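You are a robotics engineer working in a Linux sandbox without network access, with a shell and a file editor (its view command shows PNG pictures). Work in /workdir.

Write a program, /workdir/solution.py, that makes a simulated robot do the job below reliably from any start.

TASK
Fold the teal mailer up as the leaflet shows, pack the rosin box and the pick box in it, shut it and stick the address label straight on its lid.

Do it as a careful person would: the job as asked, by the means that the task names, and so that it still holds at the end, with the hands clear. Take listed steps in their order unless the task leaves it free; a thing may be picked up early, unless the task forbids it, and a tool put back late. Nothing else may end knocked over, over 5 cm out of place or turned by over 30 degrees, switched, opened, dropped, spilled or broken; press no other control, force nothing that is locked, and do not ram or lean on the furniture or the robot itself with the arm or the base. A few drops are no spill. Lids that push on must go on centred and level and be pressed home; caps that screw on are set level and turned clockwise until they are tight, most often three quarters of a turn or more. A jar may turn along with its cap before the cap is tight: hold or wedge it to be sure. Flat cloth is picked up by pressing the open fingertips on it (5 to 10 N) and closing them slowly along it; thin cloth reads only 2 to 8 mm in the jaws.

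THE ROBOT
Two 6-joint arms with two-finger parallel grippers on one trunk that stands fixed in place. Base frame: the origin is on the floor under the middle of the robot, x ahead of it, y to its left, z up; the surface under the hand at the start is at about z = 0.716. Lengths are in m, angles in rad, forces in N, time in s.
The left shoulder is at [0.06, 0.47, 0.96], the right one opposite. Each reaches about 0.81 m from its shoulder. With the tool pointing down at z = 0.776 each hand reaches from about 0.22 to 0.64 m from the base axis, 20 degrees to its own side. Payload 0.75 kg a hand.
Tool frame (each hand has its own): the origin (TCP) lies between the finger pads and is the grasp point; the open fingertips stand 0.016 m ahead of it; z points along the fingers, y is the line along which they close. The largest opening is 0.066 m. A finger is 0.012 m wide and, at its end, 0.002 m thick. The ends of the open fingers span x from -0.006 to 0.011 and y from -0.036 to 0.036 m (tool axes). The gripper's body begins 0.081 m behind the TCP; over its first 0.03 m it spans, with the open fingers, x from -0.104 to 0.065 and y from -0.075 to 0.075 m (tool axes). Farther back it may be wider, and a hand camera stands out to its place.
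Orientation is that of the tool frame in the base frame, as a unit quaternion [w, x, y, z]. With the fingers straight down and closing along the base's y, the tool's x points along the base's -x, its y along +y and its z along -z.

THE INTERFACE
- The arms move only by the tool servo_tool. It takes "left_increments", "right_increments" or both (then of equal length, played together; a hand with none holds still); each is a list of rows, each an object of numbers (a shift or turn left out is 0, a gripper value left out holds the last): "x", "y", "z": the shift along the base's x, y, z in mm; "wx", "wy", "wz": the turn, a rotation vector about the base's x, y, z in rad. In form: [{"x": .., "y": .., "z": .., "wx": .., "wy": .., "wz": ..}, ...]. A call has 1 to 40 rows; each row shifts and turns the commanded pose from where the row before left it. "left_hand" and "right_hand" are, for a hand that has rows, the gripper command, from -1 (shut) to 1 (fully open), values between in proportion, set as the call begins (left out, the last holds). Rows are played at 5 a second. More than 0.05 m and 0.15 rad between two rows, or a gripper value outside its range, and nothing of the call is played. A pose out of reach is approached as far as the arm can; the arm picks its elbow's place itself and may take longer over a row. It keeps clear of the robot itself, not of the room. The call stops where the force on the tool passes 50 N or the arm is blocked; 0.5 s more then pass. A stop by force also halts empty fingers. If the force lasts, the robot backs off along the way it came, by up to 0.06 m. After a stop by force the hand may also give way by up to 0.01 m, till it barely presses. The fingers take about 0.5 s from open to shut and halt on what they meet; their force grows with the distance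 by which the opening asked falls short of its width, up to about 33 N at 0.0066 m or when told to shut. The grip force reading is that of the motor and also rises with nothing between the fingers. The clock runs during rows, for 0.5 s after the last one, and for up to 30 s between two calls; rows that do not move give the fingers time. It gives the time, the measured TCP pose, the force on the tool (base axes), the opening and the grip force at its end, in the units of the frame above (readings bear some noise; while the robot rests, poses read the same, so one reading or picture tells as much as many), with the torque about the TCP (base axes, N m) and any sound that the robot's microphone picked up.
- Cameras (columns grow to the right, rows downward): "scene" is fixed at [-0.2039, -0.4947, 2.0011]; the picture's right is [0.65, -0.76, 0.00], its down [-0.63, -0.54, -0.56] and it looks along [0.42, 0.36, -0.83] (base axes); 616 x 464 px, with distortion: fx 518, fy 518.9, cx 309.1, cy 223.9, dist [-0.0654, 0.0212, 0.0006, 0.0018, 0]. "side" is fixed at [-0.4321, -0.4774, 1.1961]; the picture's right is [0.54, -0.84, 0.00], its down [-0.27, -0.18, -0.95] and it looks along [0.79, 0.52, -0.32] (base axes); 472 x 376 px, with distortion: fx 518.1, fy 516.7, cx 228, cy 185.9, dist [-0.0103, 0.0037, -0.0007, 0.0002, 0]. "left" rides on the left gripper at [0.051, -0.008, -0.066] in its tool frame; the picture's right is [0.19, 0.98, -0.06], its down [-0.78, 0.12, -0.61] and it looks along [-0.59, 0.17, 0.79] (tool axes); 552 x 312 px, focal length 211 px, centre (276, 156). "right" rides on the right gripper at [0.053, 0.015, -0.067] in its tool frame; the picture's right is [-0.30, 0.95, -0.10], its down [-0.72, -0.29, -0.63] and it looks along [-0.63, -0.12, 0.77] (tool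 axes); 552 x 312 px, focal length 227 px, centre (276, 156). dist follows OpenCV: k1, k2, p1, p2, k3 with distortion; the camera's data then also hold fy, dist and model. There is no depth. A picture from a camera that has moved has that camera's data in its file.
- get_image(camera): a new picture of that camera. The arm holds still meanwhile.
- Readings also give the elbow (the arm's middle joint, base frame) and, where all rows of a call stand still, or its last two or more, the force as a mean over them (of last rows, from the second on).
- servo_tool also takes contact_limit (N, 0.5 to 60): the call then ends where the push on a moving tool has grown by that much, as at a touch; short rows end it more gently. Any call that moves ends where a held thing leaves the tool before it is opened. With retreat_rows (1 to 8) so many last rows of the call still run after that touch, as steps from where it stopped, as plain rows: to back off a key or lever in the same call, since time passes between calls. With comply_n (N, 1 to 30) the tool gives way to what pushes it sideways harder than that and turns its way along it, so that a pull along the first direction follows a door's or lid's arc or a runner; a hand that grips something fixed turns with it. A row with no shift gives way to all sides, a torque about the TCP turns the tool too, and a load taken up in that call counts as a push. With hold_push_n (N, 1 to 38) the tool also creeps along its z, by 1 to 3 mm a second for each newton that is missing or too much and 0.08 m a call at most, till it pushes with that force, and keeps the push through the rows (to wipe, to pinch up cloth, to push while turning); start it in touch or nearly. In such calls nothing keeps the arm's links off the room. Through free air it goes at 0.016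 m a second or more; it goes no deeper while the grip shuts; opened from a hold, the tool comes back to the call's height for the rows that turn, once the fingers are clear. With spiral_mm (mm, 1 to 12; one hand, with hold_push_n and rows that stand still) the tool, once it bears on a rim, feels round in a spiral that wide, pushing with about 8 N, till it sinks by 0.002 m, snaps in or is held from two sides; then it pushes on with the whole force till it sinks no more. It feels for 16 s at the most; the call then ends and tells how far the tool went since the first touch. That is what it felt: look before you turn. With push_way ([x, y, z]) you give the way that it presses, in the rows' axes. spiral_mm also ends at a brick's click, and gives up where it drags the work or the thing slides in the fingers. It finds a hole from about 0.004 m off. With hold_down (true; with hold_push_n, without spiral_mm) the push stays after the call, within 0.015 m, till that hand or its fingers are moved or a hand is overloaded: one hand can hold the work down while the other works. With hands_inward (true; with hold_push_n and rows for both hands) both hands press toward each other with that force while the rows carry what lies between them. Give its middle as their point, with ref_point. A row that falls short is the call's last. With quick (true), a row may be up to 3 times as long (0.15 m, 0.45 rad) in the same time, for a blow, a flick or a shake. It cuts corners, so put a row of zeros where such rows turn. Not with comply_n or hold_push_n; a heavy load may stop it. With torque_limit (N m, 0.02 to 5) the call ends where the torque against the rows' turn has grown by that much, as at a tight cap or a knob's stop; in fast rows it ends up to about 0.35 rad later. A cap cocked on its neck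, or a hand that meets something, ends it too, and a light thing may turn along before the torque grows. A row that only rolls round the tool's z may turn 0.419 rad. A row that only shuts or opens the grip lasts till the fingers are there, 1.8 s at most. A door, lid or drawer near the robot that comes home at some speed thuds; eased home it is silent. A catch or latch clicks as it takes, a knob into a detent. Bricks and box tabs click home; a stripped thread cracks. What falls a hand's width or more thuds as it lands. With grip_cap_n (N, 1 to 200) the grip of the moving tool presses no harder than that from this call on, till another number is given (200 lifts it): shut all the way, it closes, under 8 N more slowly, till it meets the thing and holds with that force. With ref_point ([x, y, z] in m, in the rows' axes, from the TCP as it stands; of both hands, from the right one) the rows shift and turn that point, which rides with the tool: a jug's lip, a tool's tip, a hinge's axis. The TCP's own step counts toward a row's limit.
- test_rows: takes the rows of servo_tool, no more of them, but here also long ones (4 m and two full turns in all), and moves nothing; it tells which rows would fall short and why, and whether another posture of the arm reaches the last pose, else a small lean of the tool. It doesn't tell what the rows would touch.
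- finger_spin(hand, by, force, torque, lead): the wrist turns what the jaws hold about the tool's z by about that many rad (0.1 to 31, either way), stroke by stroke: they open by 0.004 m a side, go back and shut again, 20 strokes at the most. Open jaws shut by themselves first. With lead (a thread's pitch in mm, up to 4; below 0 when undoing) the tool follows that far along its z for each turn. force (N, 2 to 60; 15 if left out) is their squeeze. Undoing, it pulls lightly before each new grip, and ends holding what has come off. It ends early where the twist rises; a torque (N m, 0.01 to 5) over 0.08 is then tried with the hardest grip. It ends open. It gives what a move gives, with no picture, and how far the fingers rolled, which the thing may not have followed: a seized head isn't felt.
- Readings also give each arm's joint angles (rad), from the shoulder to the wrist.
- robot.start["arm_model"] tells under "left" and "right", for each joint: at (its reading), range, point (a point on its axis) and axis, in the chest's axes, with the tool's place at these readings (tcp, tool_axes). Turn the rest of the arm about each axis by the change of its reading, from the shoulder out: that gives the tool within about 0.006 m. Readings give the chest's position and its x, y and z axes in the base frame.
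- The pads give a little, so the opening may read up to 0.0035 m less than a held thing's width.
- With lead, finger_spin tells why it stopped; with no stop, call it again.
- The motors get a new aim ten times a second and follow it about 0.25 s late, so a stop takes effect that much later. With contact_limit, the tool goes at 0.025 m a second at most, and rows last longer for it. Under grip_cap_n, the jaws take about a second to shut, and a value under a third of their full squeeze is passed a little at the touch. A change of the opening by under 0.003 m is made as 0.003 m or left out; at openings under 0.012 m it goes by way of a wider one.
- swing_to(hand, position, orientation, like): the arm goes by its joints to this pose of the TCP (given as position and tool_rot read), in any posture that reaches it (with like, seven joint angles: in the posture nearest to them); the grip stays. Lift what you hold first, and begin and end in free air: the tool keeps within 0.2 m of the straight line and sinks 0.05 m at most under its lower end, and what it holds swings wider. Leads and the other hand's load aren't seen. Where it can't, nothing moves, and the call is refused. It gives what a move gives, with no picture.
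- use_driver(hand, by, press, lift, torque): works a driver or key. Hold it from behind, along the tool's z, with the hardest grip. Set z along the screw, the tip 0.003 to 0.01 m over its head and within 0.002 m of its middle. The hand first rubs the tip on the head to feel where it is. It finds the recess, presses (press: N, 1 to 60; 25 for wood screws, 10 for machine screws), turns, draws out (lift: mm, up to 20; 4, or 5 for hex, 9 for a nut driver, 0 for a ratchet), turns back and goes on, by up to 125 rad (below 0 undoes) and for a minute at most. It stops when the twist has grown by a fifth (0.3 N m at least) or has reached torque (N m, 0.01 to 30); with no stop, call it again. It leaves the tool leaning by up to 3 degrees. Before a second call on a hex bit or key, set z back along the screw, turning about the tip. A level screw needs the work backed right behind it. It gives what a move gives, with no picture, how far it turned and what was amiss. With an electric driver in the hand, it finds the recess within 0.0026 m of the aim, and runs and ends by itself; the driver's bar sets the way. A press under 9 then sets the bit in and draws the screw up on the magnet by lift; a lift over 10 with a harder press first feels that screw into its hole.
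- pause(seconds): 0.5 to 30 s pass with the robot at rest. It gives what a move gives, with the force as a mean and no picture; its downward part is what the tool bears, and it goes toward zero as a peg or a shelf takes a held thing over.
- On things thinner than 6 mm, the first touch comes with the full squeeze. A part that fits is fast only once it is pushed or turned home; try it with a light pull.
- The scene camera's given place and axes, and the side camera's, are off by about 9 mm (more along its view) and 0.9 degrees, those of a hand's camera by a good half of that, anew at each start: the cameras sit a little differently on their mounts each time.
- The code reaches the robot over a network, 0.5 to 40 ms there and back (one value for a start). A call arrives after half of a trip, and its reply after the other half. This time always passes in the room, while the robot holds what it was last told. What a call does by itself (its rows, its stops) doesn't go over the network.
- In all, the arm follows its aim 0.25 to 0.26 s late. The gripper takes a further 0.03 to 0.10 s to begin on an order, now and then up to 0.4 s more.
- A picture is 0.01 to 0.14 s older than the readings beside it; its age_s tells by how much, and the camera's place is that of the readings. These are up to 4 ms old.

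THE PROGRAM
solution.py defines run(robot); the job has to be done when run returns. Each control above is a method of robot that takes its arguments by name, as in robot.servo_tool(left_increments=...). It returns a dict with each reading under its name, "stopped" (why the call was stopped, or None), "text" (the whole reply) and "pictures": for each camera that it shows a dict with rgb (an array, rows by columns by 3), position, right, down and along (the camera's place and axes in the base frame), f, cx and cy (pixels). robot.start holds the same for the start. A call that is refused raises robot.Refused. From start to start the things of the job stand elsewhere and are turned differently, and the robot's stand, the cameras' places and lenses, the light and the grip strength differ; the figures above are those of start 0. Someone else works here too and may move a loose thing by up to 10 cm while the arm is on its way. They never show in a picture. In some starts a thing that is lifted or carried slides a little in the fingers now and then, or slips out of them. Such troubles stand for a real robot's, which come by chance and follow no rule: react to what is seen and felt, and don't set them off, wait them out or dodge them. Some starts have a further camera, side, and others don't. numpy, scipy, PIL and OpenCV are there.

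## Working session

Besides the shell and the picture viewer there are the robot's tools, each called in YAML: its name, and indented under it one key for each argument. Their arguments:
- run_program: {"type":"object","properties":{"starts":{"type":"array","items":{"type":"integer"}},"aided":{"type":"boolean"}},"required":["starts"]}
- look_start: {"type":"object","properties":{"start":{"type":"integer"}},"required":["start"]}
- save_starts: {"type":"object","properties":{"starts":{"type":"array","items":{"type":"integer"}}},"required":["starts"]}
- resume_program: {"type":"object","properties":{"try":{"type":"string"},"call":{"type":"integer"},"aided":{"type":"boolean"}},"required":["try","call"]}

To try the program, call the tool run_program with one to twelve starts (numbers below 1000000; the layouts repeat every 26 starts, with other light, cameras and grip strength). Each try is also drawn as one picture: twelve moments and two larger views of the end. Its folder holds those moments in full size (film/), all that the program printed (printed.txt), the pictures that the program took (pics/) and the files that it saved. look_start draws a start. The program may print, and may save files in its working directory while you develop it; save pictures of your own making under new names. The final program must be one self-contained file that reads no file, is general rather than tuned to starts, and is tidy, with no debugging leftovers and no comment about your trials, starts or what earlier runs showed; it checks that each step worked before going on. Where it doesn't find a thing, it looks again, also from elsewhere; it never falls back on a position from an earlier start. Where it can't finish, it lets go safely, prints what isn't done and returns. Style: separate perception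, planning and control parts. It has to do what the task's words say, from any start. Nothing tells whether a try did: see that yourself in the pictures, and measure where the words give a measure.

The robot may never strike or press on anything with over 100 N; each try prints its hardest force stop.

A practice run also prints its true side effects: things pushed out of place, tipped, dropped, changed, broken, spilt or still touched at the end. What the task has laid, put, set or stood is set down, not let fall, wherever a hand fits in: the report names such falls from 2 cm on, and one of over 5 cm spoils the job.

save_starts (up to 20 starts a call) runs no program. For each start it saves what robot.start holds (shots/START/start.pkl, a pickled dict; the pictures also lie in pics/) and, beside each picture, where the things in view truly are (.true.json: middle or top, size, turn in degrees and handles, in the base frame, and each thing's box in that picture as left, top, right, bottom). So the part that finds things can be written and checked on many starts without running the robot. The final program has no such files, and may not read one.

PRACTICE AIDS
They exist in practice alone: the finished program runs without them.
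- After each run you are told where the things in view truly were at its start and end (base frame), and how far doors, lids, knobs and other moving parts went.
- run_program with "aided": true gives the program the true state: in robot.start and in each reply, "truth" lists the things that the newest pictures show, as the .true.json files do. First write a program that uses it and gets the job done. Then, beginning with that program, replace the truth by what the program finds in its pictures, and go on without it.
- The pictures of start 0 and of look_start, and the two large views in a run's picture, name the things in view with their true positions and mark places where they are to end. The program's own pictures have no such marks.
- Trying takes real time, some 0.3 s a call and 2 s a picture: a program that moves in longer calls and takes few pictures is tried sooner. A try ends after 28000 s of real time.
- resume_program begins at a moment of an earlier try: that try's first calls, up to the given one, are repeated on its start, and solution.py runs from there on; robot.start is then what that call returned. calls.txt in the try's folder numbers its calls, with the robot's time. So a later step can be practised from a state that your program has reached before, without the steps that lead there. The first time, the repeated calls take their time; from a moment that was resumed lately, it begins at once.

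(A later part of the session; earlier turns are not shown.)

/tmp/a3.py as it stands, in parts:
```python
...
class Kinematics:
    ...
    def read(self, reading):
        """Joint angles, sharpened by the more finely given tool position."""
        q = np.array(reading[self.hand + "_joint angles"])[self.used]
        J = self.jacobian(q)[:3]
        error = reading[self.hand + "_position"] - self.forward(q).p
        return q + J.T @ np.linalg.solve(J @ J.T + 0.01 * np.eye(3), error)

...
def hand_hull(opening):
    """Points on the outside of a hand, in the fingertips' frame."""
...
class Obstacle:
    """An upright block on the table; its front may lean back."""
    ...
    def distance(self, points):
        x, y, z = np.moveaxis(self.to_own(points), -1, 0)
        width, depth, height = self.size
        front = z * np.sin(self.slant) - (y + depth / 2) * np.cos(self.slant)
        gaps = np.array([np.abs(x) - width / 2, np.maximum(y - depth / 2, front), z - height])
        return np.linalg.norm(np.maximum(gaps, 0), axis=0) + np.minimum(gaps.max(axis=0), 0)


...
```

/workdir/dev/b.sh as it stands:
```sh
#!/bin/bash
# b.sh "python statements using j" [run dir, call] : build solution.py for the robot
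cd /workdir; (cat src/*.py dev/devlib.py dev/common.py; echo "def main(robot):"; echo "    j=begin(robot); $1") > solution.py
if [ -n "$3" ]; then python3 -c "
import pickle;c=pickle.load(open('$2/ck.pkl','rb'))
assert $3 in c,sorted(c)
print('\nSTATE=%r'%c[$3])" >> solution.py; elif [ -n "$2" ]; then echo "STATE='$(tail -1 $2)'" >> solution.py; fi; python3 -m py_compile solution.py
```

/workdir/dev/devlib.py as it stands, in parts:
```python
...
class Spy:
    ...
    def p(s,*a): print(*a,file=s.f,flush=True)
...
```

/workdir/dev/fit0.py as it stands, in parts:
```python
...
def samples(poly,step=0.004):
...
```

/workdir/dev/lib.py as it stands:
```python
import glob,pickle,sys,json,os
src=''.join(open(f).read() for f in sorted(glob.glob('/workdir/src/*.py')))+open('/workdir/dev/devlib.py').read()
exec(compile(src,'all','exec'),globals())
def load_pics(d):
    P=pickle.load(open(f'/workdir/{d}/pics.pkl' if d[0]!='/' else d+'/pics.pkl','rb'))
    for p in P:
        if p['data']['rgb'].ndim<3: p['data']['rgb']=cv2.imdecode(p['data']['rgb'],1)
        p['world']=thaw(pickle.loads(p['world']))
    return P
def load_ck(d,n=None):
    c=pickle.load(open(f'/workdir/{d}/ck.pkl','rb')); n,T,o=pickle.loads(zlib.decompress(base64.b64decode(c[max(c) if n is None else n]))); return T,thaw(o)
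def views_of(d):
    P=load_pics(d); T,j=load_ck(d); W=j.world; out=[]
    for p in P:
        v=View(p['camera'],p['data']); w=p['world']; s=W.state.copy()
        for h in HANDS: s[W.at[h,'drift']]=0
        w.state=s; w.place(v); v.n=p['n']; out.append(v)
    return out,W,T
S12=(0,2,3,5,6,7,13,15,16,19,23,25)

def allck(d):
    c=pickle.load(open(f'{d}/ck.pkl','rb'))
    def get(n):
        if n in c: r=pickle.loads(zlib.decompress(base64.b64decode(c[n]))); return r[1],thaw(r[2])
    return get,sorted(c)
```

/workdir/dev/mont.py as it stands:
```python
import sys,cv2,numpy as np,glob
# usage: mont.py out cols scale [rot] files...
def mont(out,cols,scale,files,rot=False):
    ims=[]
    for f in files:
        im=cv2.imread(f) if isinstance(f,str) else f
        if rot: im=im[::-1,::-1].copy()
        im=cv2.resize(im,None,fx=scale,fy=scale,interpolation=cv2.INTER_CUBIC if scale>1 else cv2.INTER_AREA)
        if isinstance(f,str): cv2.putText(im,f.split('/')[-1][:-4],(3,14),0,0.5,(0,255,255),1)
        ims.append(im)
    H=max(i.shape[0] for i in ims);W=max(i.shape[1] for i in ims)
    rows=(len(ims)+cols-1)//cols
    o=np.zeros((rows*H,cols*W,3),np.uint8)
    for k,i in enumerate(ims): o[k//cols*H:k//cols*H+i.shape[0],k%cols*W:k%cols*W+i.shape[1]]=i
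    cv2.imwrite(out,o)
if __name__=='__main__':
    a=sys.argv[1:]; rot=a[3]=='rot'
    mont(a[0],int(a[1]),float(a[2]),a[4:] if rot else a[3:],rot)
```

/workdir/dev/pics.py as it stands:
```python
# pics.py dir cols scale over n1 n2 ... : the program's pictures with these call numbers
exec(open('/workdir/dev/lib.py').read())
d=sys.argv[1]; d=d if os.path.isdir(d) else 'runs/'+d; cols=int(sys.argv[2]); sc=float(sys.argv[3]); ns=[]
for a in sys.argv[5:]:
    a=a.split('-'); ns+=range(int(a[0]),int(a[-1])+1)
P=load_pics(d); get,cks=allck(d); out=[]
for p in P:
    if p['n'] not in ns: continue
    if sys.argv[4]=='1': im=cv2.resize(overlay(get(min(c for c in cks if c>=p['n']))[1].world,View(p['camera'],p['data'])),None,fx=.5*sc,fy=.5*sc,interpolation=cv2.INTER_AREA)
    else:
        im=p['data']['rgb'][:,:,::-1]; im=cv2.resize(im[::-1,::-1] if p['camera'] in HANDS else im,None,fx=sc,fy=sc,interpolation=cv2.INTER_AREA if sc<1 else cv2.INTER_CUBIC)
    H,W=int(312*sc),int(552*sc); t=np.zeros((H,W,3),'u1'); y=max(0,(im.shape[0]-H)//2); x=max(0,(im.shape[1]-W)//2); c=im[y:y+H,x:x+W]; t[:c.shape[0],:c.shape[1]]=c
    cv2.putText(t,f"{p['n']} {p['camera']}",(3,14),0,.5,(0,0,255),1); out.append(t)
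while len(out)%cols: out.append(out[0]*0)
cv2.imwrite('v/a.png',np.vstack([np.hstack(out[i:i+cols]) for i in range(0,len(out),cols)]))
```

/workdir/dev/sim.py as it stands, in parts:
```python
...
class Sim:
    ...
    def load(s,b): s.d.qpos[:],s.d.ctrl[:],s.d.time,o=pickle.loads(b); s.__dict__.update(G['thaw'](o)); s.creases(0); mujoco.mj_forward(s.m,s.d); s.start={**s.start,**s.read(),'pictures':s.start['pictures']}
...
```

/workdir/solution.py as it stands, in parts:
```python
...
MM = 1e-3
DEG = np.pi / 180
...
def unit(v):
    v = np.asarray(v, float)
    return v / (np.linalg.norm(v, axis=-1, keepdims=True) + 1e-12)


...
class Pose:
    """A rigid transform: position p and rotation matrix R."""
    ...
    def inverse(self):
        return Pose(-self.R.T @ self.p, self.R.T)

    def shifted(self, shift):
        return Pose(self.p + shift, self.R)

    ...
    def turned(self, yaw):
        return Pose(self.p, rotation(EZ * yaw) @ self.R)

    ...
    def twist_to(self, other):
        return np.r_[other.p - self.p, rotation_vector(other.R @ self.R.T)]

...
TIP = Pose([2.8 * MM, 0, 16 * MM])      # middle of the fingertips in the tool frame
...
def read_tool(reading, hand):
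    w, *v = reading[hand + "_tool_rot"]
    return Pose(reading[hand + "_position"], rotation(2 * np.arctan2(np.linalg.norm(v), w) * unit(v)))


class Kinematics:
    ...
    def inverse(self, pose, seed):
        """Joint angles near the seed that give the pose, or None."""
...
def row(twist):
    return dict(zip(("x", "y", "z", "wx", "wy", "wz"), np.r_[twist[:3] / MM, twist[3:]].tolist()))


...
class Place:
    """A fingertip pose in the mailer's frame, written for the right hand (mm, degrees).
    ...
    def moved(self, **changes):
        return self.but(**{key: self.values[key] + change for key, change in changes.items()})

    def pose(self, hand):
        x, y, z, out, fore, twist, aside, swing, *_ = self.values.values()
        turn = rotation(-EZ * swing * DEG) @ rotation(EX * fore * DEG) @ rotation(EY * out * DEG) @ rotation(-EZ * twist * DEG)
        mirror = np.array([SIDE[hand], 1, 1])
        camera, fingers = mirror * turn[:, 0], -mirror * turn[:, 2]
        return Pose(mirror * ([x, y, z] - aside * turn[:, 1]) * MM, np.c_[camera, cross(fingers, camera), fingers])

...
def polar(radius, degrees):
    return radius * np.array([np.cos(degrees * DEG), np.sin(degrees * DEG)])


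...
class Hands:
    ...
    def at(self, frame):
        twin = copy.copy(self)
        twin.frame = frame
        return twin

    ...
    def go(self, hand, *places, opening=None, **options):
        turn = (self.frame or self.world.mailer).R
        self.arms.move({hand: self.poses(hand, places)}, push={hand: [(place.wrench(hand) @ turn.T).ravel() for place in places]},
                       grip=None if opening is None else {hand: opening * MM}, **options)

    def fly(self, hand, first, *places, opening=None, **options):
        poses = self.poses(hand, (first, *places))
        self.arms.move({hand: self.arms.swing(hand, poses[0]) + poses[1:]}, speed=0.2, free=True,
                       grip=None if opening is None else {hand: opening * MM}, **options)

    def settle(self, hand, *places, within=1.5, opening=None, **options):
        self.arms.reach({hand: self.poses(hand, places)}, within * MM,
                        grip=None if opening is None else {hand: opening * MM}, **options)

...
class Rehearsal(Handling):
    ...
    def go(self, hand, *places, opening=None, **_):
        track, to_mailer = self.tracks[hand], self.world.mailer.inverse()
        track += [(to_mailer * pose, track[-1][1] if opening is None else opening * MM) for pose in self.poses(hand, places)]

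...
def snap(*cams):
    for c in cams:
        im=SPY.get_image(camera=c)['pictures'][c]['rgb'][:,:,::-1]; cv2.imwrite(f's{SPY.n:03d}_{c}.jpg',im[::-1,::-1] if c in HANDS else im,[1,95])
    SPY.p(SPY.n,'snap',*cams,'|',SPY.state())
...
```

```bash
cd /workdir && sed -n 90,140p dev/devlib.py; cat > /tmp/x.py <<'E'

def X(j):
    L={0:(288,-418,791,-102),2:(234,-382,804,-88),3:(272,-466,798,-111),5:(248,-436,788,-95),6:(273,-479,793,-59),14:(277,-346,792,-104),18:(269,-323,786,-83),19:(271,-239,796,-125),20:(252,-345,788,-70),23:(234,-259,801,-119)}
    h='right'; rb=j.arms.robot.robot; out=[]
    f=Pose([.28,-.38,.79]).turned(-np.pi/2)
    j.at(f).fly(h,Place(30,-20,90,out=30,twist=90),opening=20)
    first=True
    for s,(x,y,z,yaw) in L.items():
        f=Pose(np.array([x,y,z-5])*MM).turned(yaw*DEG)
        for tw in (90,):
          for sw in (18,8,-2):
            line=[]
            for o in (72,64,55,45,35,25):
                grip=Place(18,-40+0.28*sw,0,out=o,twist=tw,swing=sw); a,b=polar(1,-sw)
                ps=[j.arms.servos[h].command]+[f*p.pose(h)*TIP.inverse() for p in (grip.moved(x=45*a,y=45*b,z=70),grip.moved(x=22*a,y=22*b,z=0),grip)]
                r=rb.test_rows(right_increments=[row(p.twist_to(q)) for p,q in zip(ps,ps[1:])])
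                if first or 'meet' in r['text'] and len(out)<30 and o==72: SPY.p({k:v for k,v in r.items() if k!='pictures' and k!='truth'})
                first=False
                out.append((s,tw,sw,o,r['text']))
                m=re.search(r'row (\d+): ([^;]*); short by ([\d.]+)',r['text'])
                line.append(f"{o}:"+(f"r{m[1]}{m[2][-8:]}{float(m[3])*1e3:.0f}" if m else 'ok'))
            SPY.p(s,tw,sw,*line)
    pickle.dump(out,open('out.pkl','wb'))
E
dev/b.sh "X(j)"; cat /tmp/x.py >> solution.py
```

```text
    def _grip(self,*a,**kw): autock(self); return grip(self,*a,**kw)
    Arms._call,Arms.move,World.see_mailer,Arms.grip=_call,_move,_see,_grip
def checkpoint(name,obj):
    open(f'ck_{name}.txt','w').write(f'{SPY.n}\n'+base64.b64encode(zlib.compress(pickle.dumps((SPY.n,SPY.T,freeze(obj))))).decode()); SPY.p('CHECKPOINT',name,SPY.n)
CK={}
def autock(a):
    SPY.a=a; CK[SPY.n]=base64.b64encode(zlib.compress(pickle.dumps((SPY.n,SPY.T,freeze(getattr(SPY,'job',None) if 'job' in SPY.__dict__ else a))),1)).decode()
def restore():
    SPY.n,T,o=pickle.loads(zlib.decompress(base64.b64decode(STATE))); SPY.T={**T,**SPY.T}; return thaw(o,SPY)
def snap(*cams):
    for c in cams:
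        im=SPY.get_image(camera=c)['pictures'][c]['rgb'][:,:,::-1]; cv2.imwrite(f's{SPY.n:03d}_{c}.jpg',im[::-1,::-1] if c in HANDS else im,[1,95])
    SPY.p(SPY.n,'snap',*cams,'|',SPY.state())
def run(robot):
    global SPY
    SPY=Spy(robot); instrument(SPY)
    try: main(SPY)
    except Exception as e:
        tb=traceback.extract_tb(e.__traceback__)[2:]; SPY.p('EXC',repr(e),'>'.join(t.name for t in tb)); SPY.p('  ',*[t.line[:150] for t in tb if t.name not in('go','fly','_move','move','_rows','settle','reach')][-1:])
        t=e.__traceback__
        while t.tb_next: t=t.tb_next
        q=t.tb_frame.f_locals.get('path')
        if isinstance(q,np.ndarray): SPY.p('  q',q.min(0).round(2),q.max(0).round(2))
    finally:
        pickle.dump(SPY.pics,open('pics.pkl','wb'))
        if 'a' in SPY.__dict__: autock(SPY.a)
        pickle.dump(CK,open('ck.pkl','wb'))
```

run_program:
  starts: [2]
  aided: true

```text
start 2: the program ran to its end; ended at 5 s after 181 calls; force stops 0; side effects: none; picture: runs/064_start2/film.png
truly, at the start (base frame, m): teal mailer middle [0.346, -0.091, 0.73], turned -128.0 degrees; rosin box middle [0.319, 0.278, 0.74], turned -120.0 degrees; teal mailer inside top [0.349, -0.094, 0.732], turned -128.0 degrees; pick box middle [0.414, 0.218, 0.738], turned -131.0 degrees; address label middle [0.234, -0.382, 0.804], turned -88.0 degrees; teal mailer right back ear middle [0.342, -0.233, 0.73], turned to 0.0 degrees (shut 90.0, open 0.0); teal mailer right lid wing middle [0.415, -0.278, 0.73], turned to 0.0 degrees (shut 90.0, open 0.0); teal mailer right outer wall middle [0.269, -0.19, 0.73], turned to -0.0 degrees (shut 90.0, open 0.0); teal mailer back wall middle [0.413, -0.144, 0.73], turned to -0.0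 degrees (shut 90.0, open 0.0); teal mailer right wall top middle [0.248, -0.217, 0.73], turned to 0.0 degrees (shut 90.0, open 0.0); label feeder middle [0.274, -0.38, 0.766], turned -88.0 degrees; teal mailer lid middle [0.48, -0.195, 0.73], turned to -0.0 degrees (shut 90.0, open 0.0); teal mailer right inner wall middle [0.227, -0.244, 0.73], turned to 0.0 degrees (shut 90.0, open 0.0); teal mailer left front ear middle [0.35, 0.05, 0.73], turned to -0.0 degrees (shut 90.0, open 0.0); teal mailer front wall middle [0.279, -0.039, 0.73], turned to 0.0 degrees (shut 90.0, open 0.0); teal mailer right front ear middle [0.21, -0.129, 0.73], turned to -0.0 degrees (shut 90.0, open 0.0)
truly, at the end (base frame, m): teal mailer middle [0.346, -0.091, 0.73], turned -128.0 degrees; rosin box middle [0.319, 0.278, 0.74], turned -120.0 degrees; teal mailer inside top [0.349, -0.094, 0.732], turned -128.0 degrees; pick box middle [0.414, 0.218, 0.738], turned -131.0 degrees; address label middle [0.234, -0.382, 0.804], turned -88.0 degrees; label feeder middle [0.274, -0.38, 0.766], turned -88.0 degrees; teal mailer right inner wall middle [0.227, -0.244, 0.73], turned to 0.0 degrees (shut 90.0, open 0.0); teal mailer right back ear middle [0.342, -0.233, 0.73], turned to 0.0 degrees (shut 90.0, open 0.0); teal mailer right lid wing middle [0.415, -0.278, 0.73], turned to 0.0 degrees (shut 90.0, open 0.0); teal mailer right wall top middle [0.248, -0.217, 0.73], turned to 0.0 degrees (shut 90.0, open 0.0); teal mailer right outer wall middle [0.269, -0.19, 0.73], turned to -0.0 degrees (shut 90.0, open 0.0); teal mailer left front ear middle [0.35, 0.05, 0.73], turned to -0.0 degrees (shut 90.0, open 0.0); teal mailer right front ear middle [0.21, -0.129, 0.73], turned to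 -0.0 degrees (shut 90.0, open 0.0); teal mailer front wall middle [0.279, -0.039, 0.73], turned to 0.0 degrees (shut 90.0, open 0.0); teal mailer lid middle [0.48, -0.195, 0.73], turned to -0.0 degrees (shut 90.0, open 0.0); teal mailer back wall middle [0.413, -0.144, 0.73], turned to -0.0 degrees (shut 90.0, open 0.0)
truly, parts that move: teal mailer right back ear turns from 90 (shut) to 0 (open) degrees: 0 at the start, 0 to 0 on the way, 0 at the end; teal mailer right lid wing turns from 90 (shut) to 0 (open) degrees: 0 at the start, 0 to 0 on the way, 0 at the end; teal mailer right outer wall turns from 90 (shut) to 0 (open) degrees: -0 at the start, -0 to -0 on the way, -0 at the end; teal mailer back wall turns from 90 (shut) to 0 (open) degrees: -0 at the start, -0 to -0 on the way, -0 at the end; teal mailer right wall top turns from 90 (shut) to 0 (open) degrees: 0 at the start, 0 to 0 on the way, 0 at the end; teal mailer lid turns from 90 (shut) to 0 (open) degrees: -0 at the start, -0 to -0 on the way, -0 at the end; teal mailer right inner wall turns from 90 (shut) to 0 (open) degrees: 0 at the start, 0 to 0 on the way, 0 at the end; teal mailer left front ear turns from 90 (shut) to 0 (open) degrees: -0 at the start, -0 to -0 on the way, -0 at the end
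```

```bash
cd /workdir && cut -c1-900 runs/$(ls runs | tail -1)/log.txt
```

```text
1 R 260,-410,157 e0,0,-3 w19.8 | M346,-91,730/-128 R319,278,740/-120 P414,218,738/-131 A234,-382,804/-88
{'stopped': None, 'text': "right hand would fall short: row 1, 2, 3 (row 1: the arm would meet the robot's body; short by 0.02 m and 0.209 rad; no clear posture reaches the last pose from here; it does with the tool turned by [-0.262, 0.279, 0.349] rad about the base axes)", 'right hand would fall short': "row 1, 2, 3 (row 1: the arm would meet the robot's body; short by 0.02 m and 0.209 rad; no clear posture reaches the last pose from here; it does with the tool turned by [-0.262, 0.279, 0.349] rad about the base axes)"}
0 90 18 72:r1t's body20 64:r1t's body11 55:r2t's body74 45:r2t's body52 35:r2t's body23 25:r2t's body3
{'stopped': None, 'text': "right hand would fall short: row 1, 2, 3 (row 1: the arm would meet the robot's body; short by 0.006 m and 0.052 rad; no clear posture reaches the last pose from here; it does with the tool turned by [-0.157, 0.122, 0.175] rad about the base axes)", 'right hand would fall short': "row 1, 2, 3 (row 1: the arm would meet the robot's body; short by 0.006 m and 0.052 rad; no clear posture reaches the last pose from here; it does with the tool turned by [-0.157, 0.122, 0.175] rad about the base axes)"}
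0 90 8 72:r1t's body6 64:r2t's body74 55:r2t's body57 45:r2t's body41 35:r2t's body11 25:ok
{'stopped': None, 'text': "right hand would fall short: row 2, 3 (row 2: the arm would meet the robot's body; short by 0.018 m and 0.0 rad; no clear posture reaches the last pose from here; it does with the tool turned by [-0.262, 0.052, 0.0] rad about the base axes)", 'right hand would fall short': "row 2, 3 (row 2: the arm would meet the robot's body; short by 0.018 m and 0.0 rad; no clear posture reaches the last pose from here; it does with the tool turned by [-0.262, 0.052, 0.0] rad about the base axes)"}
0 90 -2 72:r2t's body18 64:r2t's body6 55:r2t's body21 45:r2t's body14 35:ok 25:ok
{'stopped': None, 'text': "right hand would fall short: row 1, 2, 3 (row 1: the arm would meet the robot's body; short by 0.028 m and 0.227 rad; no clear posture reaches the last pose from here)", 'right hand would fall short': "row 1, 2, 3 (row 1: the arm would meet the robot's body; short by 0.028 m and 0.227 rad; no clear posture reaches the last pose from here)"}
2 90 18 72:r1t's body28 64:r1t's body25 55:r1t's body23 45:r1t's body18 35:r1t's body10 25:r2t's body74
{'stopped': None, 'text': "right hand would fall short: row 1, 2, 3 (row 1: the arm would meet the robot's body; short by 0.014 m and 0.122 rad; no clear posture reaches the last pose from here; it does with the tool turned by [0.017, 0.157, 0.506] rad about the base axes)", 'right hand would fall short': "row 1, 2, 3 (row 1: the arm would meet the robot's body; short by 0.014 m and 0.122 rad; no clear posture reaches the last pose from here; it does with the tool turned by [0.017, 0.157, 0.506] rad about the base axes)"}
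2 90 8 72:r1t's body14 64:r1t's body10 55:r1t's body7 45:r2t's body73 35:r2t's body68 25:r2t's body57
2 90 -2 72:r2t's body68 64:r2t's body63 55:r2t's body57 45:r2t's body49 35:r2t's body38 25:r2t's body27
3 90 18 72:r1t's body39 64:r1t's body29 55:r1t's body23 45:r1t's body13 35:r2t's body71 25:r2t's body60
3 90 8 72:r1t's body26 64:r1t's body5 55:r2t's body60 45:r2t's body54 35:r2t's body45 25:r2t's body32
3 90 -2 72:r1t's body20 64:r2t's body60 55:r2t's body48 45:r2t's body36 35:r2t's body31 25:r2t's body25
5 90 18 72:r1t's body40 64:r1t's body31 55:r1t's body20 45:r1t's body13 35:r1t's body8 25:r2t's body72
5 90 8 72:r1t's body26 64:r1t's body18 55:r2t's body68 45:r2t's body61 35:r2t's body58 25:r2t's body54
5 90 -2 72:r2t's body74 64:r2t's body63 55:r2t's body50 45:r2t's body41 35:r2t's body44 25:r2t's body44
6 90 18 72:ok 64:ok 55:ok 45:ok 35:ok 25:ok
6 90 8 72:ok 64:ok 55:ok 45:ok 35:ok 25:ok
6 90 -2 72:ok 64:ok 55:ok 45:ok 35:ok 25:ok
14 90 18 72:r1t's body22 64:r1t's body20 55:r1t's body18 45:r1t's body15 35:r1t's body11 25:r2t's body75
14 90 8 72:r1t's body11 64:r1t's body10 55:r1t's body7 45:r1t's body5 35:r2t's body69 25:ok
14 90 -2 72:r1t's body5 64:r2t's body69 55:r2t's body55 45:r2t's body38 35:ok 25:ok
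18 90 18 72:r1t's body4 64:r2t's body71 55:r2t's body57 45:r2t's body34 35:ok 25:ok
18 90 8 72:r2t's body20 64:r2t's body9 55:ok 45:ok 35:ok 25:ok
18 90 -2 72:ok 64:ok 55:ok 45:ok 35:ok 25:ok
19 90 18 72:r1t's body91 64:r1t's body88 55:r1t's body83 45:r1t's body71 35:r1 posture42 25:r2t's body37
19 90 8 72:r1t's body78 64:r1t's body75 55:r1t's body69 45:r1t's body54 35:r1 posture17 25:r2t's body32
19 90 -2 72:r1t's body62 64:r1t's body60 55:r1t's body53 45:r2t's body45 35:r2 posture59 25:r2t's body25
20 90 18 72:r2t's body57 64:r2t's body48 55:r2t's body33 45:r2t's body6 35:r2t's body8 25:ok
20 90 8 72:ok 64:ok 55:ok 45:ok 35:ok 25:ok
20 90 -2 72:ok 64:ok 55:ok 45:ok 35:ok 25:ok
23 90 18 72:r1t's body95 64:r1t's body90 55:r1t's body88 45:r1t's body84 35:r1t's body75 25:r2t's body51
23 90 8 72:r1t's body83 64:r1t's body80 55:r1t's body76 45:r1t's body72 35:r1t's body62 25:r2t's body51
23 90 -2 72:r1t's body68 64:r1t's body66 55:r1t's body64 45:r1t's body59 35:r1t's body48 25:r2t's body51
```

```bash
cd /workdir && cat > /tmp/x.py <<'E'

def X(j):
    h='right'; rb=j.arms.robot.robot; out=[]
    f=Pose([.38,-.33,.79]).turned(-np.pi/2)
    j.at(f).fly(h,Place(30,0,120,out=20,twist=45),opening=20)
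    here=read_tool(j.arms.reading,h); SPY.p('cmd-meas',here.twist_to(j.arms.servos[h].command))
    def probe(pl,p0,d):
        a=Pose(p0).turned(-np.pi/2)*pl.pose(h); b=a.shifted(np.array(d))
        ps=[j.arms.servos[h].command]+[p*TIP.inverse() for p in (a.shifted([.38-a.p[0],0,.9-a.p[2]]),a,b)]
        r=rb.test_rows(right_increments=[row(p.twist_to(q)) for p,q in zip(ps,ps[1:])])
        m=re.search(r'row (\d+): ([^;]*); short by ([\d.]+)',r['text'])
        p=b.p-unit(np.array(d,float))*float(m[3]) if m and m[1]=='3' and 'body' in m[2] else None
        out.append((pl.values,a.p,a.R,d,p,r['text']))
        return p if p is not None else (m[1]+m[2][-6:] if m else 'ok')
    for y in (-.2,-.33,-.47):
      for tw,o in ((0,0),(90,0),(-90,0),(90,45),(-90,45)):
        a=[probe(Place(0,0,0,out=o,twist=tw),[.36,y,z],[-.25,0,0]) for z in (.72,.75,.78,.80,.82,.85,.88,.92)]
        SPY.p('y',y,'tw',tw,'out',o,'xmin',*[p if isinstance(p,str) else round(p[0]*1e3) for p in a])
    rng=np.random.default_rng(0)
    for i in range(500):
        pl=Place(0,0,0,out=rng.uniform(-20,80),twist=rng.choice([90,90,-90,rng.uniform(-120,120)]),swing=rng.uniform(-30,60))
        probe(pl,[.38,rng.uniform(-.52,-.1),rng.uniform(.74,.86)],[-.26,0,0])
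    pickle.dump((out,j.arms.robot.start['arm_model']),open('out.pkl','wb'))
E
dev/b.sh "X(j)"; cat /tmp/x.py >> solution.py
```

```text
(no output)
```

run_program:
  starts: [2]
  aided: true

```text
start 2: the program ran to its end; ended at 10 s after 621 calls; force stops 0; side effects: none; picture: runs/065_start2/film.png
truly, at the start (base frame, m): teal mailer middle [0.346, -0.091, 0.73], turned -128.0 degrees; rosin box middle [0.319, 0.278, 0.74], turned -120.0 degrees; teal mailer inside top [0.349, -0.094, 0.732], turned -128.0 degrees; pick box middle [0.414, 0.218, 0.738], turned -131.0 degrees; address label middle [0.234, -0.382, 0.804], turned -88.0 degrees; teal mailer right back ear middle [0.342, -0.233, 0.73], turned to 0.0 degrees (shut 90.0, open 0.0); teal mailer right lid wing middle [0.415, -0.278, 0.73], turned to 0.0 degrees (shut 90.0, open 0.0); teal mailer right outer wall middle [0.269, -0.19, 0.73], turned to -0.0 degrees (shut 90.0, open 0.0); teal mailer back wall middle [0.413, -0.144, 0.73], turned to -0.0 degrees (shut 90.0, open 0.0); teal mailer right wall top middle [0.248, -0.217, 0.73], turned to 0.0 degrees (shut 90.0, open 0.0); label feeder middle [0.274, -0.38, 0.766], turned -88.0 degrees; teal mailer lid middle [0.48, -0.195, 0.73], turned to -0.0 degrees (shut 90.0, open 0.0); teal mailer right inner wall middle [0.227, -0.244, 0.73], turned to 0.0 degrees (shut 90.0, open 0.0); teal mailer left front ear middle [0.35, 0.05, 0.73], turned to -0.0 degrees (shut 90.0, open 0.0); teal mailer front wall middle [0.279, -0.039, 0.73], turned to 0.0 degrees (shut 90.0, open 0.0); teal mailer right front ear middle [0.21, -0.129, 0.73], turned to -0.0 degrees (shut 90.0, open 0.0)
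truly, at the end (base frame, m): teal mailer middle [0.346, -0.091, 0.73], turned -128.0 degrees; rosin box middle [0.319, 0.278, 0.74], turned -120.0 degrees; teal mailer inside top [0.349, -0.094, 0.732], turned -128.0 degrees; pick box middle [0.414, 0.218, 0.738], turned -131.0 degrees; address label middle [0.234, -0.382, 0.804], turned -88.0 degrees; label feeder middle [0.274, -0.38, 0.766], turned -88.0 degrees; teal mailer right lid wing middle [0.415, -0.278, 0.73], turned to 0.0 degrees (shut 90.0, open 0.0); teal mailer right back ear middle [0.342, -0.233, 0.73], turned to 0.0 degrees (shut 90.0, open 0.0); teal mailer lid middle [0.48, -0.195, 0.73], turned to -0.0 degrees (shut 90.0, open 0.0); teal mailer tuck flap middle [0.543, -0.245, 0.73], turned to -0.0 degrees (shut 90.0, open 0.0); teal mailer right inner wall middle [0.227, -0.244, 0.73], turned to 0.0 degrees (shut 90.0, open 0.0); teal mailer right wall top middle [0.248, -0.217, 0.73], turned to 0.0 degrees (shut 90.0, open 0.0); teal mailer right outer wall middle [0.269, -0.19, 0.73], turned to -0.0 degrees (shut 90.0, open 0.0); teal mailer back wall middle [0.413, -0.144, 0.73], turned to -0.0 degrees (shut 90.0, open 0.0); teal mailer left front ear middle [0.35, 0.05, 0.73], turned to -0.0 degrees (shut 90.0, open 0.0); teal mailer front wall middle [0.279, -0.039, 0.73], turned to 0.0 degrees (shut 90.0, open 0.0)
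truly, parts that move: teal mailer right back ear turns from 90 (shut) to 0 (open) degrees: 0 at the start, 0 to 0 on the way, 0 at the end; teal mailer right lid wing turns from 90 (shut) to 0 (open) degrees: 0 at the start, 0 to 0 on the way, 0 at the end; teal mailer right outer wall turns from 90 (shut) to 0 (open) degrees: -0 at the start, -0 to -0 on the way, -0 at the end; teal mailer back wall turns from 90 (shut) to 0 (open) degrees: -0 at the start, -0 to -0 on the way, -0 at the end; teal mailer right wall top turns from 90 (shut) to 0 (open) degrees: 0 at the start, 0 to 0 on the way, 0 at the end; teal mailer lid turns from 90 (shut) to 0 (open) degrees: -0 at the start, -0 to -0 on the way, -0 at the end; teal mailer right inner wall turns from 90 (shut) to 0 (open) degrees: 0 at the start, 0 to 0 on the way, 0 at the end; teal mailer left front ear turns from 90 (shut) to 0 (open) degrees: -0 at the start, -0 to -0 on the way, -0 at the end
```

```bash
cd /workdir && cut -c1-200 runs/$(ls runs | tail -1)/log.txt
```

```text
1 R 380,-359,187 e0,1,-3 w19.8 | M346,-91,730/-128 R319,278,740/-120 P414,218,738/-131 A234,-382,804/-88
cmd-meas [-0.00012111  0.00022457  0.00045578  0.00673767 -0.00359057 -0.00244637]
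y -0.2 tw 0 out 0 xmin 254 215 213 205 196 ok ok ok
y -0.2 tw 90 out 0 xmin 240 230 198 191 188 ok ok ok
y -0.2 tw -90 out 0 xmin 285 209 204 196 188 ok ok ok
y -0.2 tw 90 out 45 xmin 240 240 203 203 199 ok ok ok
y -0.2 tw -90 out 45 xmin 1ulder) 1ulder) 1ulder) 1ulder) 1ulder) 1ulder) 1ulder) 1ulder)
y -0.33 tw 0 out 0 xmin 254 215 213 205 196 ok ok ok
y -0.33 tw 90 out 0 xmin 240 230 198 191 188 ok ok ok
y -0.33 tw -90 out 0 xmin 285 209 204 196 188 ok ok ok
y -0.33 tw 90 out 45 xmin 240 240 210 205 199 184 174 139
y -0.33 tw -90 out 45 xmin 1ulder) 1ulder) 1ulder) 1ulder) 1ulder) 1ulder) 1ulder) 1ulder)
y -0.47 tw 0 out 0 xmin 254 246 244 239 225 199 179 148
y -0.47 tw 90 out 0 xmin 240 230 226 216 200 181 175 144
y -0.47 tw -90 out 0 xmin 1ulder) 1ulder) 1ulder) 1ulder) 1ulder) 1ulder) 1ulder) 1ulder)
y -0.47 tw 90 out 45 xmin 240 240 223 220 212 184 179 155
y -0.47 tw -90 out 45 xmin 1ulder) 1ulder) 1ulder) 1ulder) 1ulder) 1ulder) 1ulder) 1ulder)
```

```bash
cd /workdir && python3 - <<'E'
import json
for f in ('000_scene','000_right'):
    d=json.load(open(f'/workdir/shots/9/pics/{f}.true.json'))
    for t in (d if isinstance(d,list) else d.get('things',d)):
        if 'label' in t['name']: print(t)
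E
cat > /tmp/x.py <<'E'

def X(j):
    h='right'
    t=SPY.T['label feeder']; f=Pose(np.array(t['centre'])-[0,0,.0375]).turned(t['yaw']*DEG); n=j.at(f)
    def tell():
        snap('right','scene'); SPY.p(SPY.T['label feeder']['centre'],SPY.T['label feeder']['yaw'])
    n.fly(h,Place(-85,0,170,twist=90),opening=0); tell()
    n.settle(h,Place(-85,0,50,twist=90,out=-10))
    n.go(h,Place(-62,0,50,twist=90,out=-10),speed=.03); tell()
    for F in (4,8,14):
        n.go(h,Place(-60,0,50,twist=90,out=-10,inward=-F),speed=.03); tell()
    n.go(h,Place(-85,0,50,twist=90,out=-10),Place(-85,0,170,twist=90)); tell()
E
dev/b.sh "X(j)"; cat /tmp/x.py >> solution.py
```

```text
{'name': 'address label', 'centre': [0.334, -0.361, 0.805], 'size': [0.06, 0.085, 0.0], 'yaw': -89.0, 'tilt': 0, 'foot_top_z': [0.804, 0.805], 'box': [193, 327, 253, 375]}
{'name': 'address label', 'centre': [0.334, -0.361, 0.805], 'size': [0.06, 0.085, 0.0], 'yaw': -89.0, 'tilt': 0, 'foot_top_z': [0.804, 0.805], 'box': [134, 99, 198, 156]}
```

run_program:
  starts: [2]
  aided: true

```text
start 2: the program ran to its end; ended at 15 s after 21 calls; force stops 0; side effects: none; picture: runs/066_start2/film.png
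truly, at the start (base frame, m): teal mailer middle [0.346, -0.091, 0.73], turned -128.0 degrees; rosin box middle [0.319, 0.278, 0.74], turned -120.0 degrees; teal mailer inside top [0.349, -0.094, 0.732], turned -128.0 degrees; pick box middle [0.414, 0.218, 0.738], turned -131.0 degrees; address label middle [0.234, -0.382, 0.804], turned -88.0 degrees; teal mailer right back ear middle [0.342, -0.233, 0.73], turned to 0.0 degrees (shut 90.0, open 0.0); teal mailer right lid wing middle [0.415, -0.278, 0.73], turned to 0.0 degrees (shut 90.0, open 0.0); teal mailer right outer wall middle [0.269, -0.19, 0.73], turned to -0.0 degrees (shut 90.0, open 0.0); teal mailer back wall middle [0.413, -0.144, 0.73], turned to -0.0 degrees (shut 90.0, open 0.0); teal mailer right wall top middle [0.248, -0.217, 0.73], turned to 0.0 degrees (shut 90.0, open 0.0); label feeder middle [0.274, -0.38, 0.766], turned -88.0 degrees; teal mailer lid middle [0.48, -0.195, 0.73], turned to -0.0 degrees (shut 90.0, open 0.0); teal mailer right inner wall middle [0.227, -0.244, 0.73], turned to 0.0 degrees (shut 90.0, open 0.0); teal mailer left front ear middle [0.35, 0.05, 0.73], turned to -0.0 degrees (shut 90.0, open 0.0); teal mailer front wall middle [0.279, -0.039, 0.73], turned to 0.0 degrees (shut 90.0, open 0.0); teal mailer right front ear middle [0.21, -0.129, 0.73], turned to -0.0 degrees (shut 90.0, open 0.0)
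truly, at the end (base frame, m): teal mailer middle [0.346, -0.091, 0.73], turned -128.0 degrees; rosin box middle [0.319, 0.278, 0.74], turned -120.0 degrees; teal mailer inside top [0.349, -0.094, 0.732], turned -128.0 degrees; pick box middle [0.414, 0.218, 0.738], turned -131.0 degrees; address label middle [0.231, -0.406, 0.804], turned -87.0 degrees; label feeder middle [0.271, -0.403, 0.766], turned -87.0 degrees; teal mailer right inner wall middle [0.227, -0.244, 0.73], turned to 0.0 degrees (shut 90.0, open 0.0); teal mailer right wall top middle [0.248, -0.217, 0.73], turned to 0.0 degrees (shut 90.0, open 0.0); teal mailer right back ear middle [0.342, -0.233, 0.73], turned to 0.0 degrees (shut 90.0, open 0.0); teal mailer right outer wall middle [0.269, -0.19, 0.73], turned to -0.0 degrees (shut 90.0, open 0.0); teal mailer right lid wing middle [0.415, -0.278, 0.73], turned to 0.0 degrees (shut 90.0, open 0.0); teal mailer right front ear middle [0.21, -0.129, 0.73], turned to -0.0 degrees (shut 90.0, open 0.0); teal mailer back wall middle [0.413, -0.144, 0.73], turned to -0.0 degrees (shut 90.0, open 0.0); teal mailer lid middle [0.48, -0.195, 0.73], turned to -0.0 degrees (shut 90.0, open 0.0); teal mailer front wall middle [0.279, -0.039, 0.73], turned to 0.0 degrees (shut 90.0, open 0.0); teal mailer left front ear middle [0.35, 0.05, 0.73], turned to -0.0 degrees (shut 90.0, open 0.0)
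truly, parts that move: teal mailer right back ear turns from 90 (shut) to 0 (open) degrees: 0 at the start, 0 to 0 on the way, 0 at the end; teal mailer right lid wing turns from 90 (shut) to 0 (open) degrees: 0 at the start, 0 to 0 on the way, 0 at the end; teal mailer right outer wall turns from 90 (shut) to 0 (open) degrees: -0 at the start, -0 to -0 on the way, -0 at the end; teal mailer back wall turns from 90 (shut) to 0 (open) degrees: -0 at the start, -0 to -0 on the way, -0 at the end; teal mailer right wall top turns from 90 (shut) to 0 (open) degrees: 0 at the start, 0 to 0 on the way, 0 at the end; teal mailer lid turns from 90 (shut) to 0 (open) degrees: -0 at the start, -0 to -0 on the way, -0 at the end; teal mailer right inner wall turns from 90 (shut) to 0 (open) degrees: 0 at the start, 0 to 0 on the way, 0 at the end; teal mailer left front ear turns from 90 (shut) to 0 (open) degrees: -0 at the start, -0 to -0 on the way, -0 at the end
```

```bash
cd /workdir && cut -c1-200 runs/$(ls runs | tail -1)/log.txt
```

```text
1 R 270,-295,176 e-1,0,-3 w0.0 | M346,-91,730/-128 R319,278,740/-120 P414,218,738/-131 A234,-382,804/-88
3 snap right scene |  M346,-91,730/-128 R319,278,740/-120 P414,218,738/-131 A234,-382,804/-88
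[0.274, -0.38, 0.766] -88.0
4 R 275,-293,59 e4,2,0 |
5 R 268,-295,58 e-3,0,-1 |
6 R 272,-295,59 |
7 R 273,-312,61 e1,6,2 | A234,-383,804/-88
9 snap right scene |  M346,-91,730/-128 R319,278,740/-120 P414,218,738/-131 A234,-383,804/-88
[0.274, -0.382, 0.766] -88.0
10 R 272,-317,61 e0,3,2 F3,14,10 | A233,-388,804/-88
12 snap right scene |  M346,-91,730/-128 R319,278,740/-120 P414,218,738/-131 A233,-388,804/-88
[0.274, -0.387, 0.766] -88.0
13 R 269,-326,60 e-3,-6,2 | A232,-398,804/-88
15 snap right scene |  M346,-91,730/-128 R319,278,740/-120 P414,218,738/-131 A232,-398,804/-88
[0.272, -0.396, 0.766] -88.0
16 R 266,-334,60 e-6,-14,2 | A231,-406,804/-87
18 snap right scene |  M346,-91,730/-128 R319,278,740/-120 P414,218,738/-131 A231,-406,804/-87
[0.271, -0.403, 0.766] -87.0
19 R 272,-295,179 |
21 snap right scene |  M346,-91,730/-128 R319,278,740/-120 P414,218,738/-131 A231,-406,804/-87
[0.271, -0.403, 0.766] -87.0
```

```bash
cd /workdir && ls runs/066_start2/*.jpg | tr '\n' ' '; python3 dev/mont.py v/a.png 2 1.3 runs/066_start2/s002_right.jpg runs/066_start2/s008_right.jpg; python3 dev/pics.py runs/063_start6 2 1.3 0 $(grep -A3 "^# [0-9]* lay_label" runs/063_start6/log.txt | head -1 | awk '{print $2+2, $2+4}') ; cp v/a.png v/b.png; python3 dev/mont.py v/a.png 2 1.3 runs/066_start2/s002_right.jpg runs/066_start2/s008_right.jpg; python3 dev/mont.py v/c.png 1 1 v/a.png v/b.png
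```

```text
runs/066_start2/s002_right.jpg runs/066_start2/s003_scene.jpg runs/066_start2/s008_right.jpg runs/066_start2/s009_scene.jpg runs/066_start2/s011_right.jpg runs/066_start2/s012_scene.jpg runs/066_start2/s014_right.jpg runs/066_start2/s015_scene.jpg runs/066_start2/s017_right.jpg runs/066_start2/s018_scene.jpg runs/066_start2/s020_right.jpg runs/066_start2/s021_scene.jpg 
```

View /workdir/v/c.png

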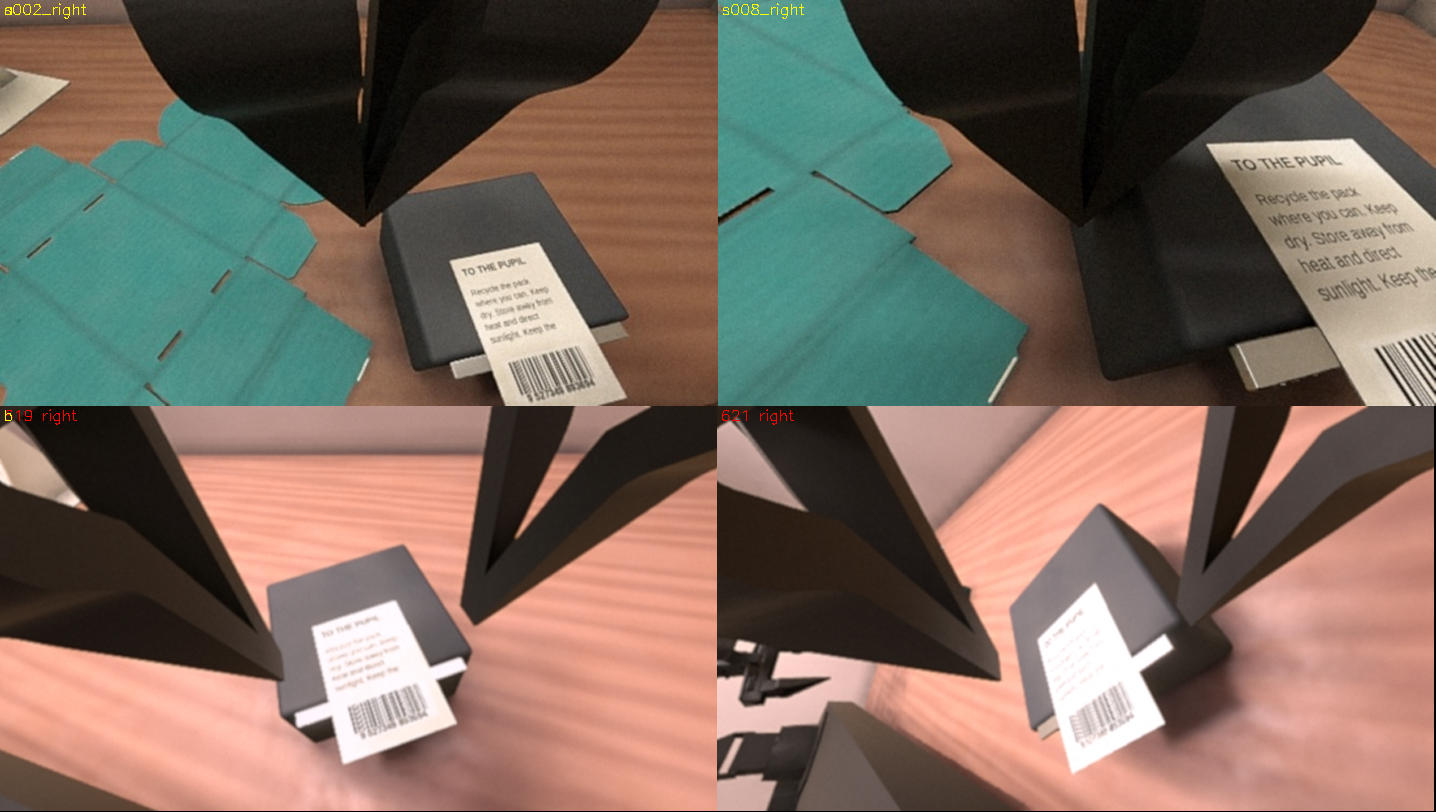

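```bash
cd /workdir
cat > /tmp/k.py <<'E'
exec(open('/workdir/dev/lib.py').read())
out,_=pickle.load(open('/workdir/runs/065_start2/out.pkl','rb'))
S=[(v,Pose(p,R)) for v,a,R,d,p,t in out if p is not None]
print(len(S),len(out))
H=hand_hull(.02)
def m1(P,X0=.176,Z0=.825): return Obstacle(Pose(),(2*X0,1.3,Z0)).distance(P).min()
A=np.array([[*p.p,m1(p(H)),v['out'],v['twist'],v['swing'],p(H)[:,1].min(),Obstacle(Pose(),(2*.176,1.3,.825)).distance(p(H)).argmin()%(len(H)//2)] for v,p in S])
for lo,hi in ((-.2,-.1),(-.28,-.2),(-.34,-.28),(-.4,-.34),(-.46,-.4),(-.53,-.46)):
    k=(A[:,1]>lo)&(A[:,1]<=hi); print(lo,hi,k.sum(),(np.percentile(A[k,3],[0,10,50,90,100])*1e3).round())
k=A[:,7]>-.36
for i in np.unique(A[k,8]):
    kk=k&(A[:,8]==i); print((H[int(i)]*1e3).round(),kk.sum(),(np.percentile(A[kk,3],[0,50,100])*1e3).round())
from scipy.optimize import minimize
PH=np.array([p(H) for v,p in S])
def mod(t):
    d=Obstacle(Pose(),(2*t[0],1.3,t[1])).distance(PH).min(1)
    for X,W,Z in (t[2:5],t[5:8]): d=np.minimum(d,Obstacle(Pose([0,-.47,0]),(2*X,2*W,Z)).distance(PH).min(1))
    return d
r=minimize(lambda t:np.mean(np.where(mod(t)>0,4,1)*np.abs(mod(t)))*1e3,[.18,.83,.2,.1,.83,.17,.1,.9],method='Nelder-Mead',options=dict(maxiter=1500))
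print(r.x.round(3),(np.percentile(mod(r.x),[0,2,10,50,90,98,100])*1e3).round())
E
python3 /tmp/k.py
```

```text
411 620
-0.2 -0.1 71 [-15.  -1.   5.  11.  14.]
-0.28 -0.2 81 [-11.  -2.   7.  11.  16.]
-0.34 -0.28 71 [-13.  -1.   7.  12.  87.]
-0.4 -0.34 53 [-11.  -0.  11.  29.  48.]
-0.46 -0.4 48 [-4.  2. 15. 31. 57.]
-0.53 -0.46 87 [-13.  -5.  11.  36.  95.]
[-5. 11.  0.] 7 [ 4.  9. 13.]
[ 5. 11.  0.] 13 [ 5.  6. 11.]
[-12.  20. -20.] 8 [ 6. 10. 14.]
[  9.  20. -20.] 9 [ 6.  8. 12.]
[-19.  29. -40.] 2 [8. 8. 9.]
[ 13.  29. -40.] 19 [ 3.  7. 11.]
[-26.  37. -60.] 8 [1. 5. 7.]
[ 18.  37. -60.] 14 [ 7.  8. 14.]
[-20.  75. -88.] 6 [ 3.  6. 11.]
[ 20.  75. -88.] 4 [1. 3. 4.]
[  20.   75. -112.] 2 [2. 3. 3.]
[ 63.  22. -84.] 11 [-4.  0.  9.]
[  63.   22. -103.] 1 [-3. -3. -3.]
[-117.   25. -109.] 2 [4. 4. 5.]
[-117.   25. -150.] 1 [6. 6. 6.]
[0.181 0.84  0.173 0.11  0.843 0.163 0.098 0.91 ] [-28. -21. -16.  -4.   2.   4.  19.]
```

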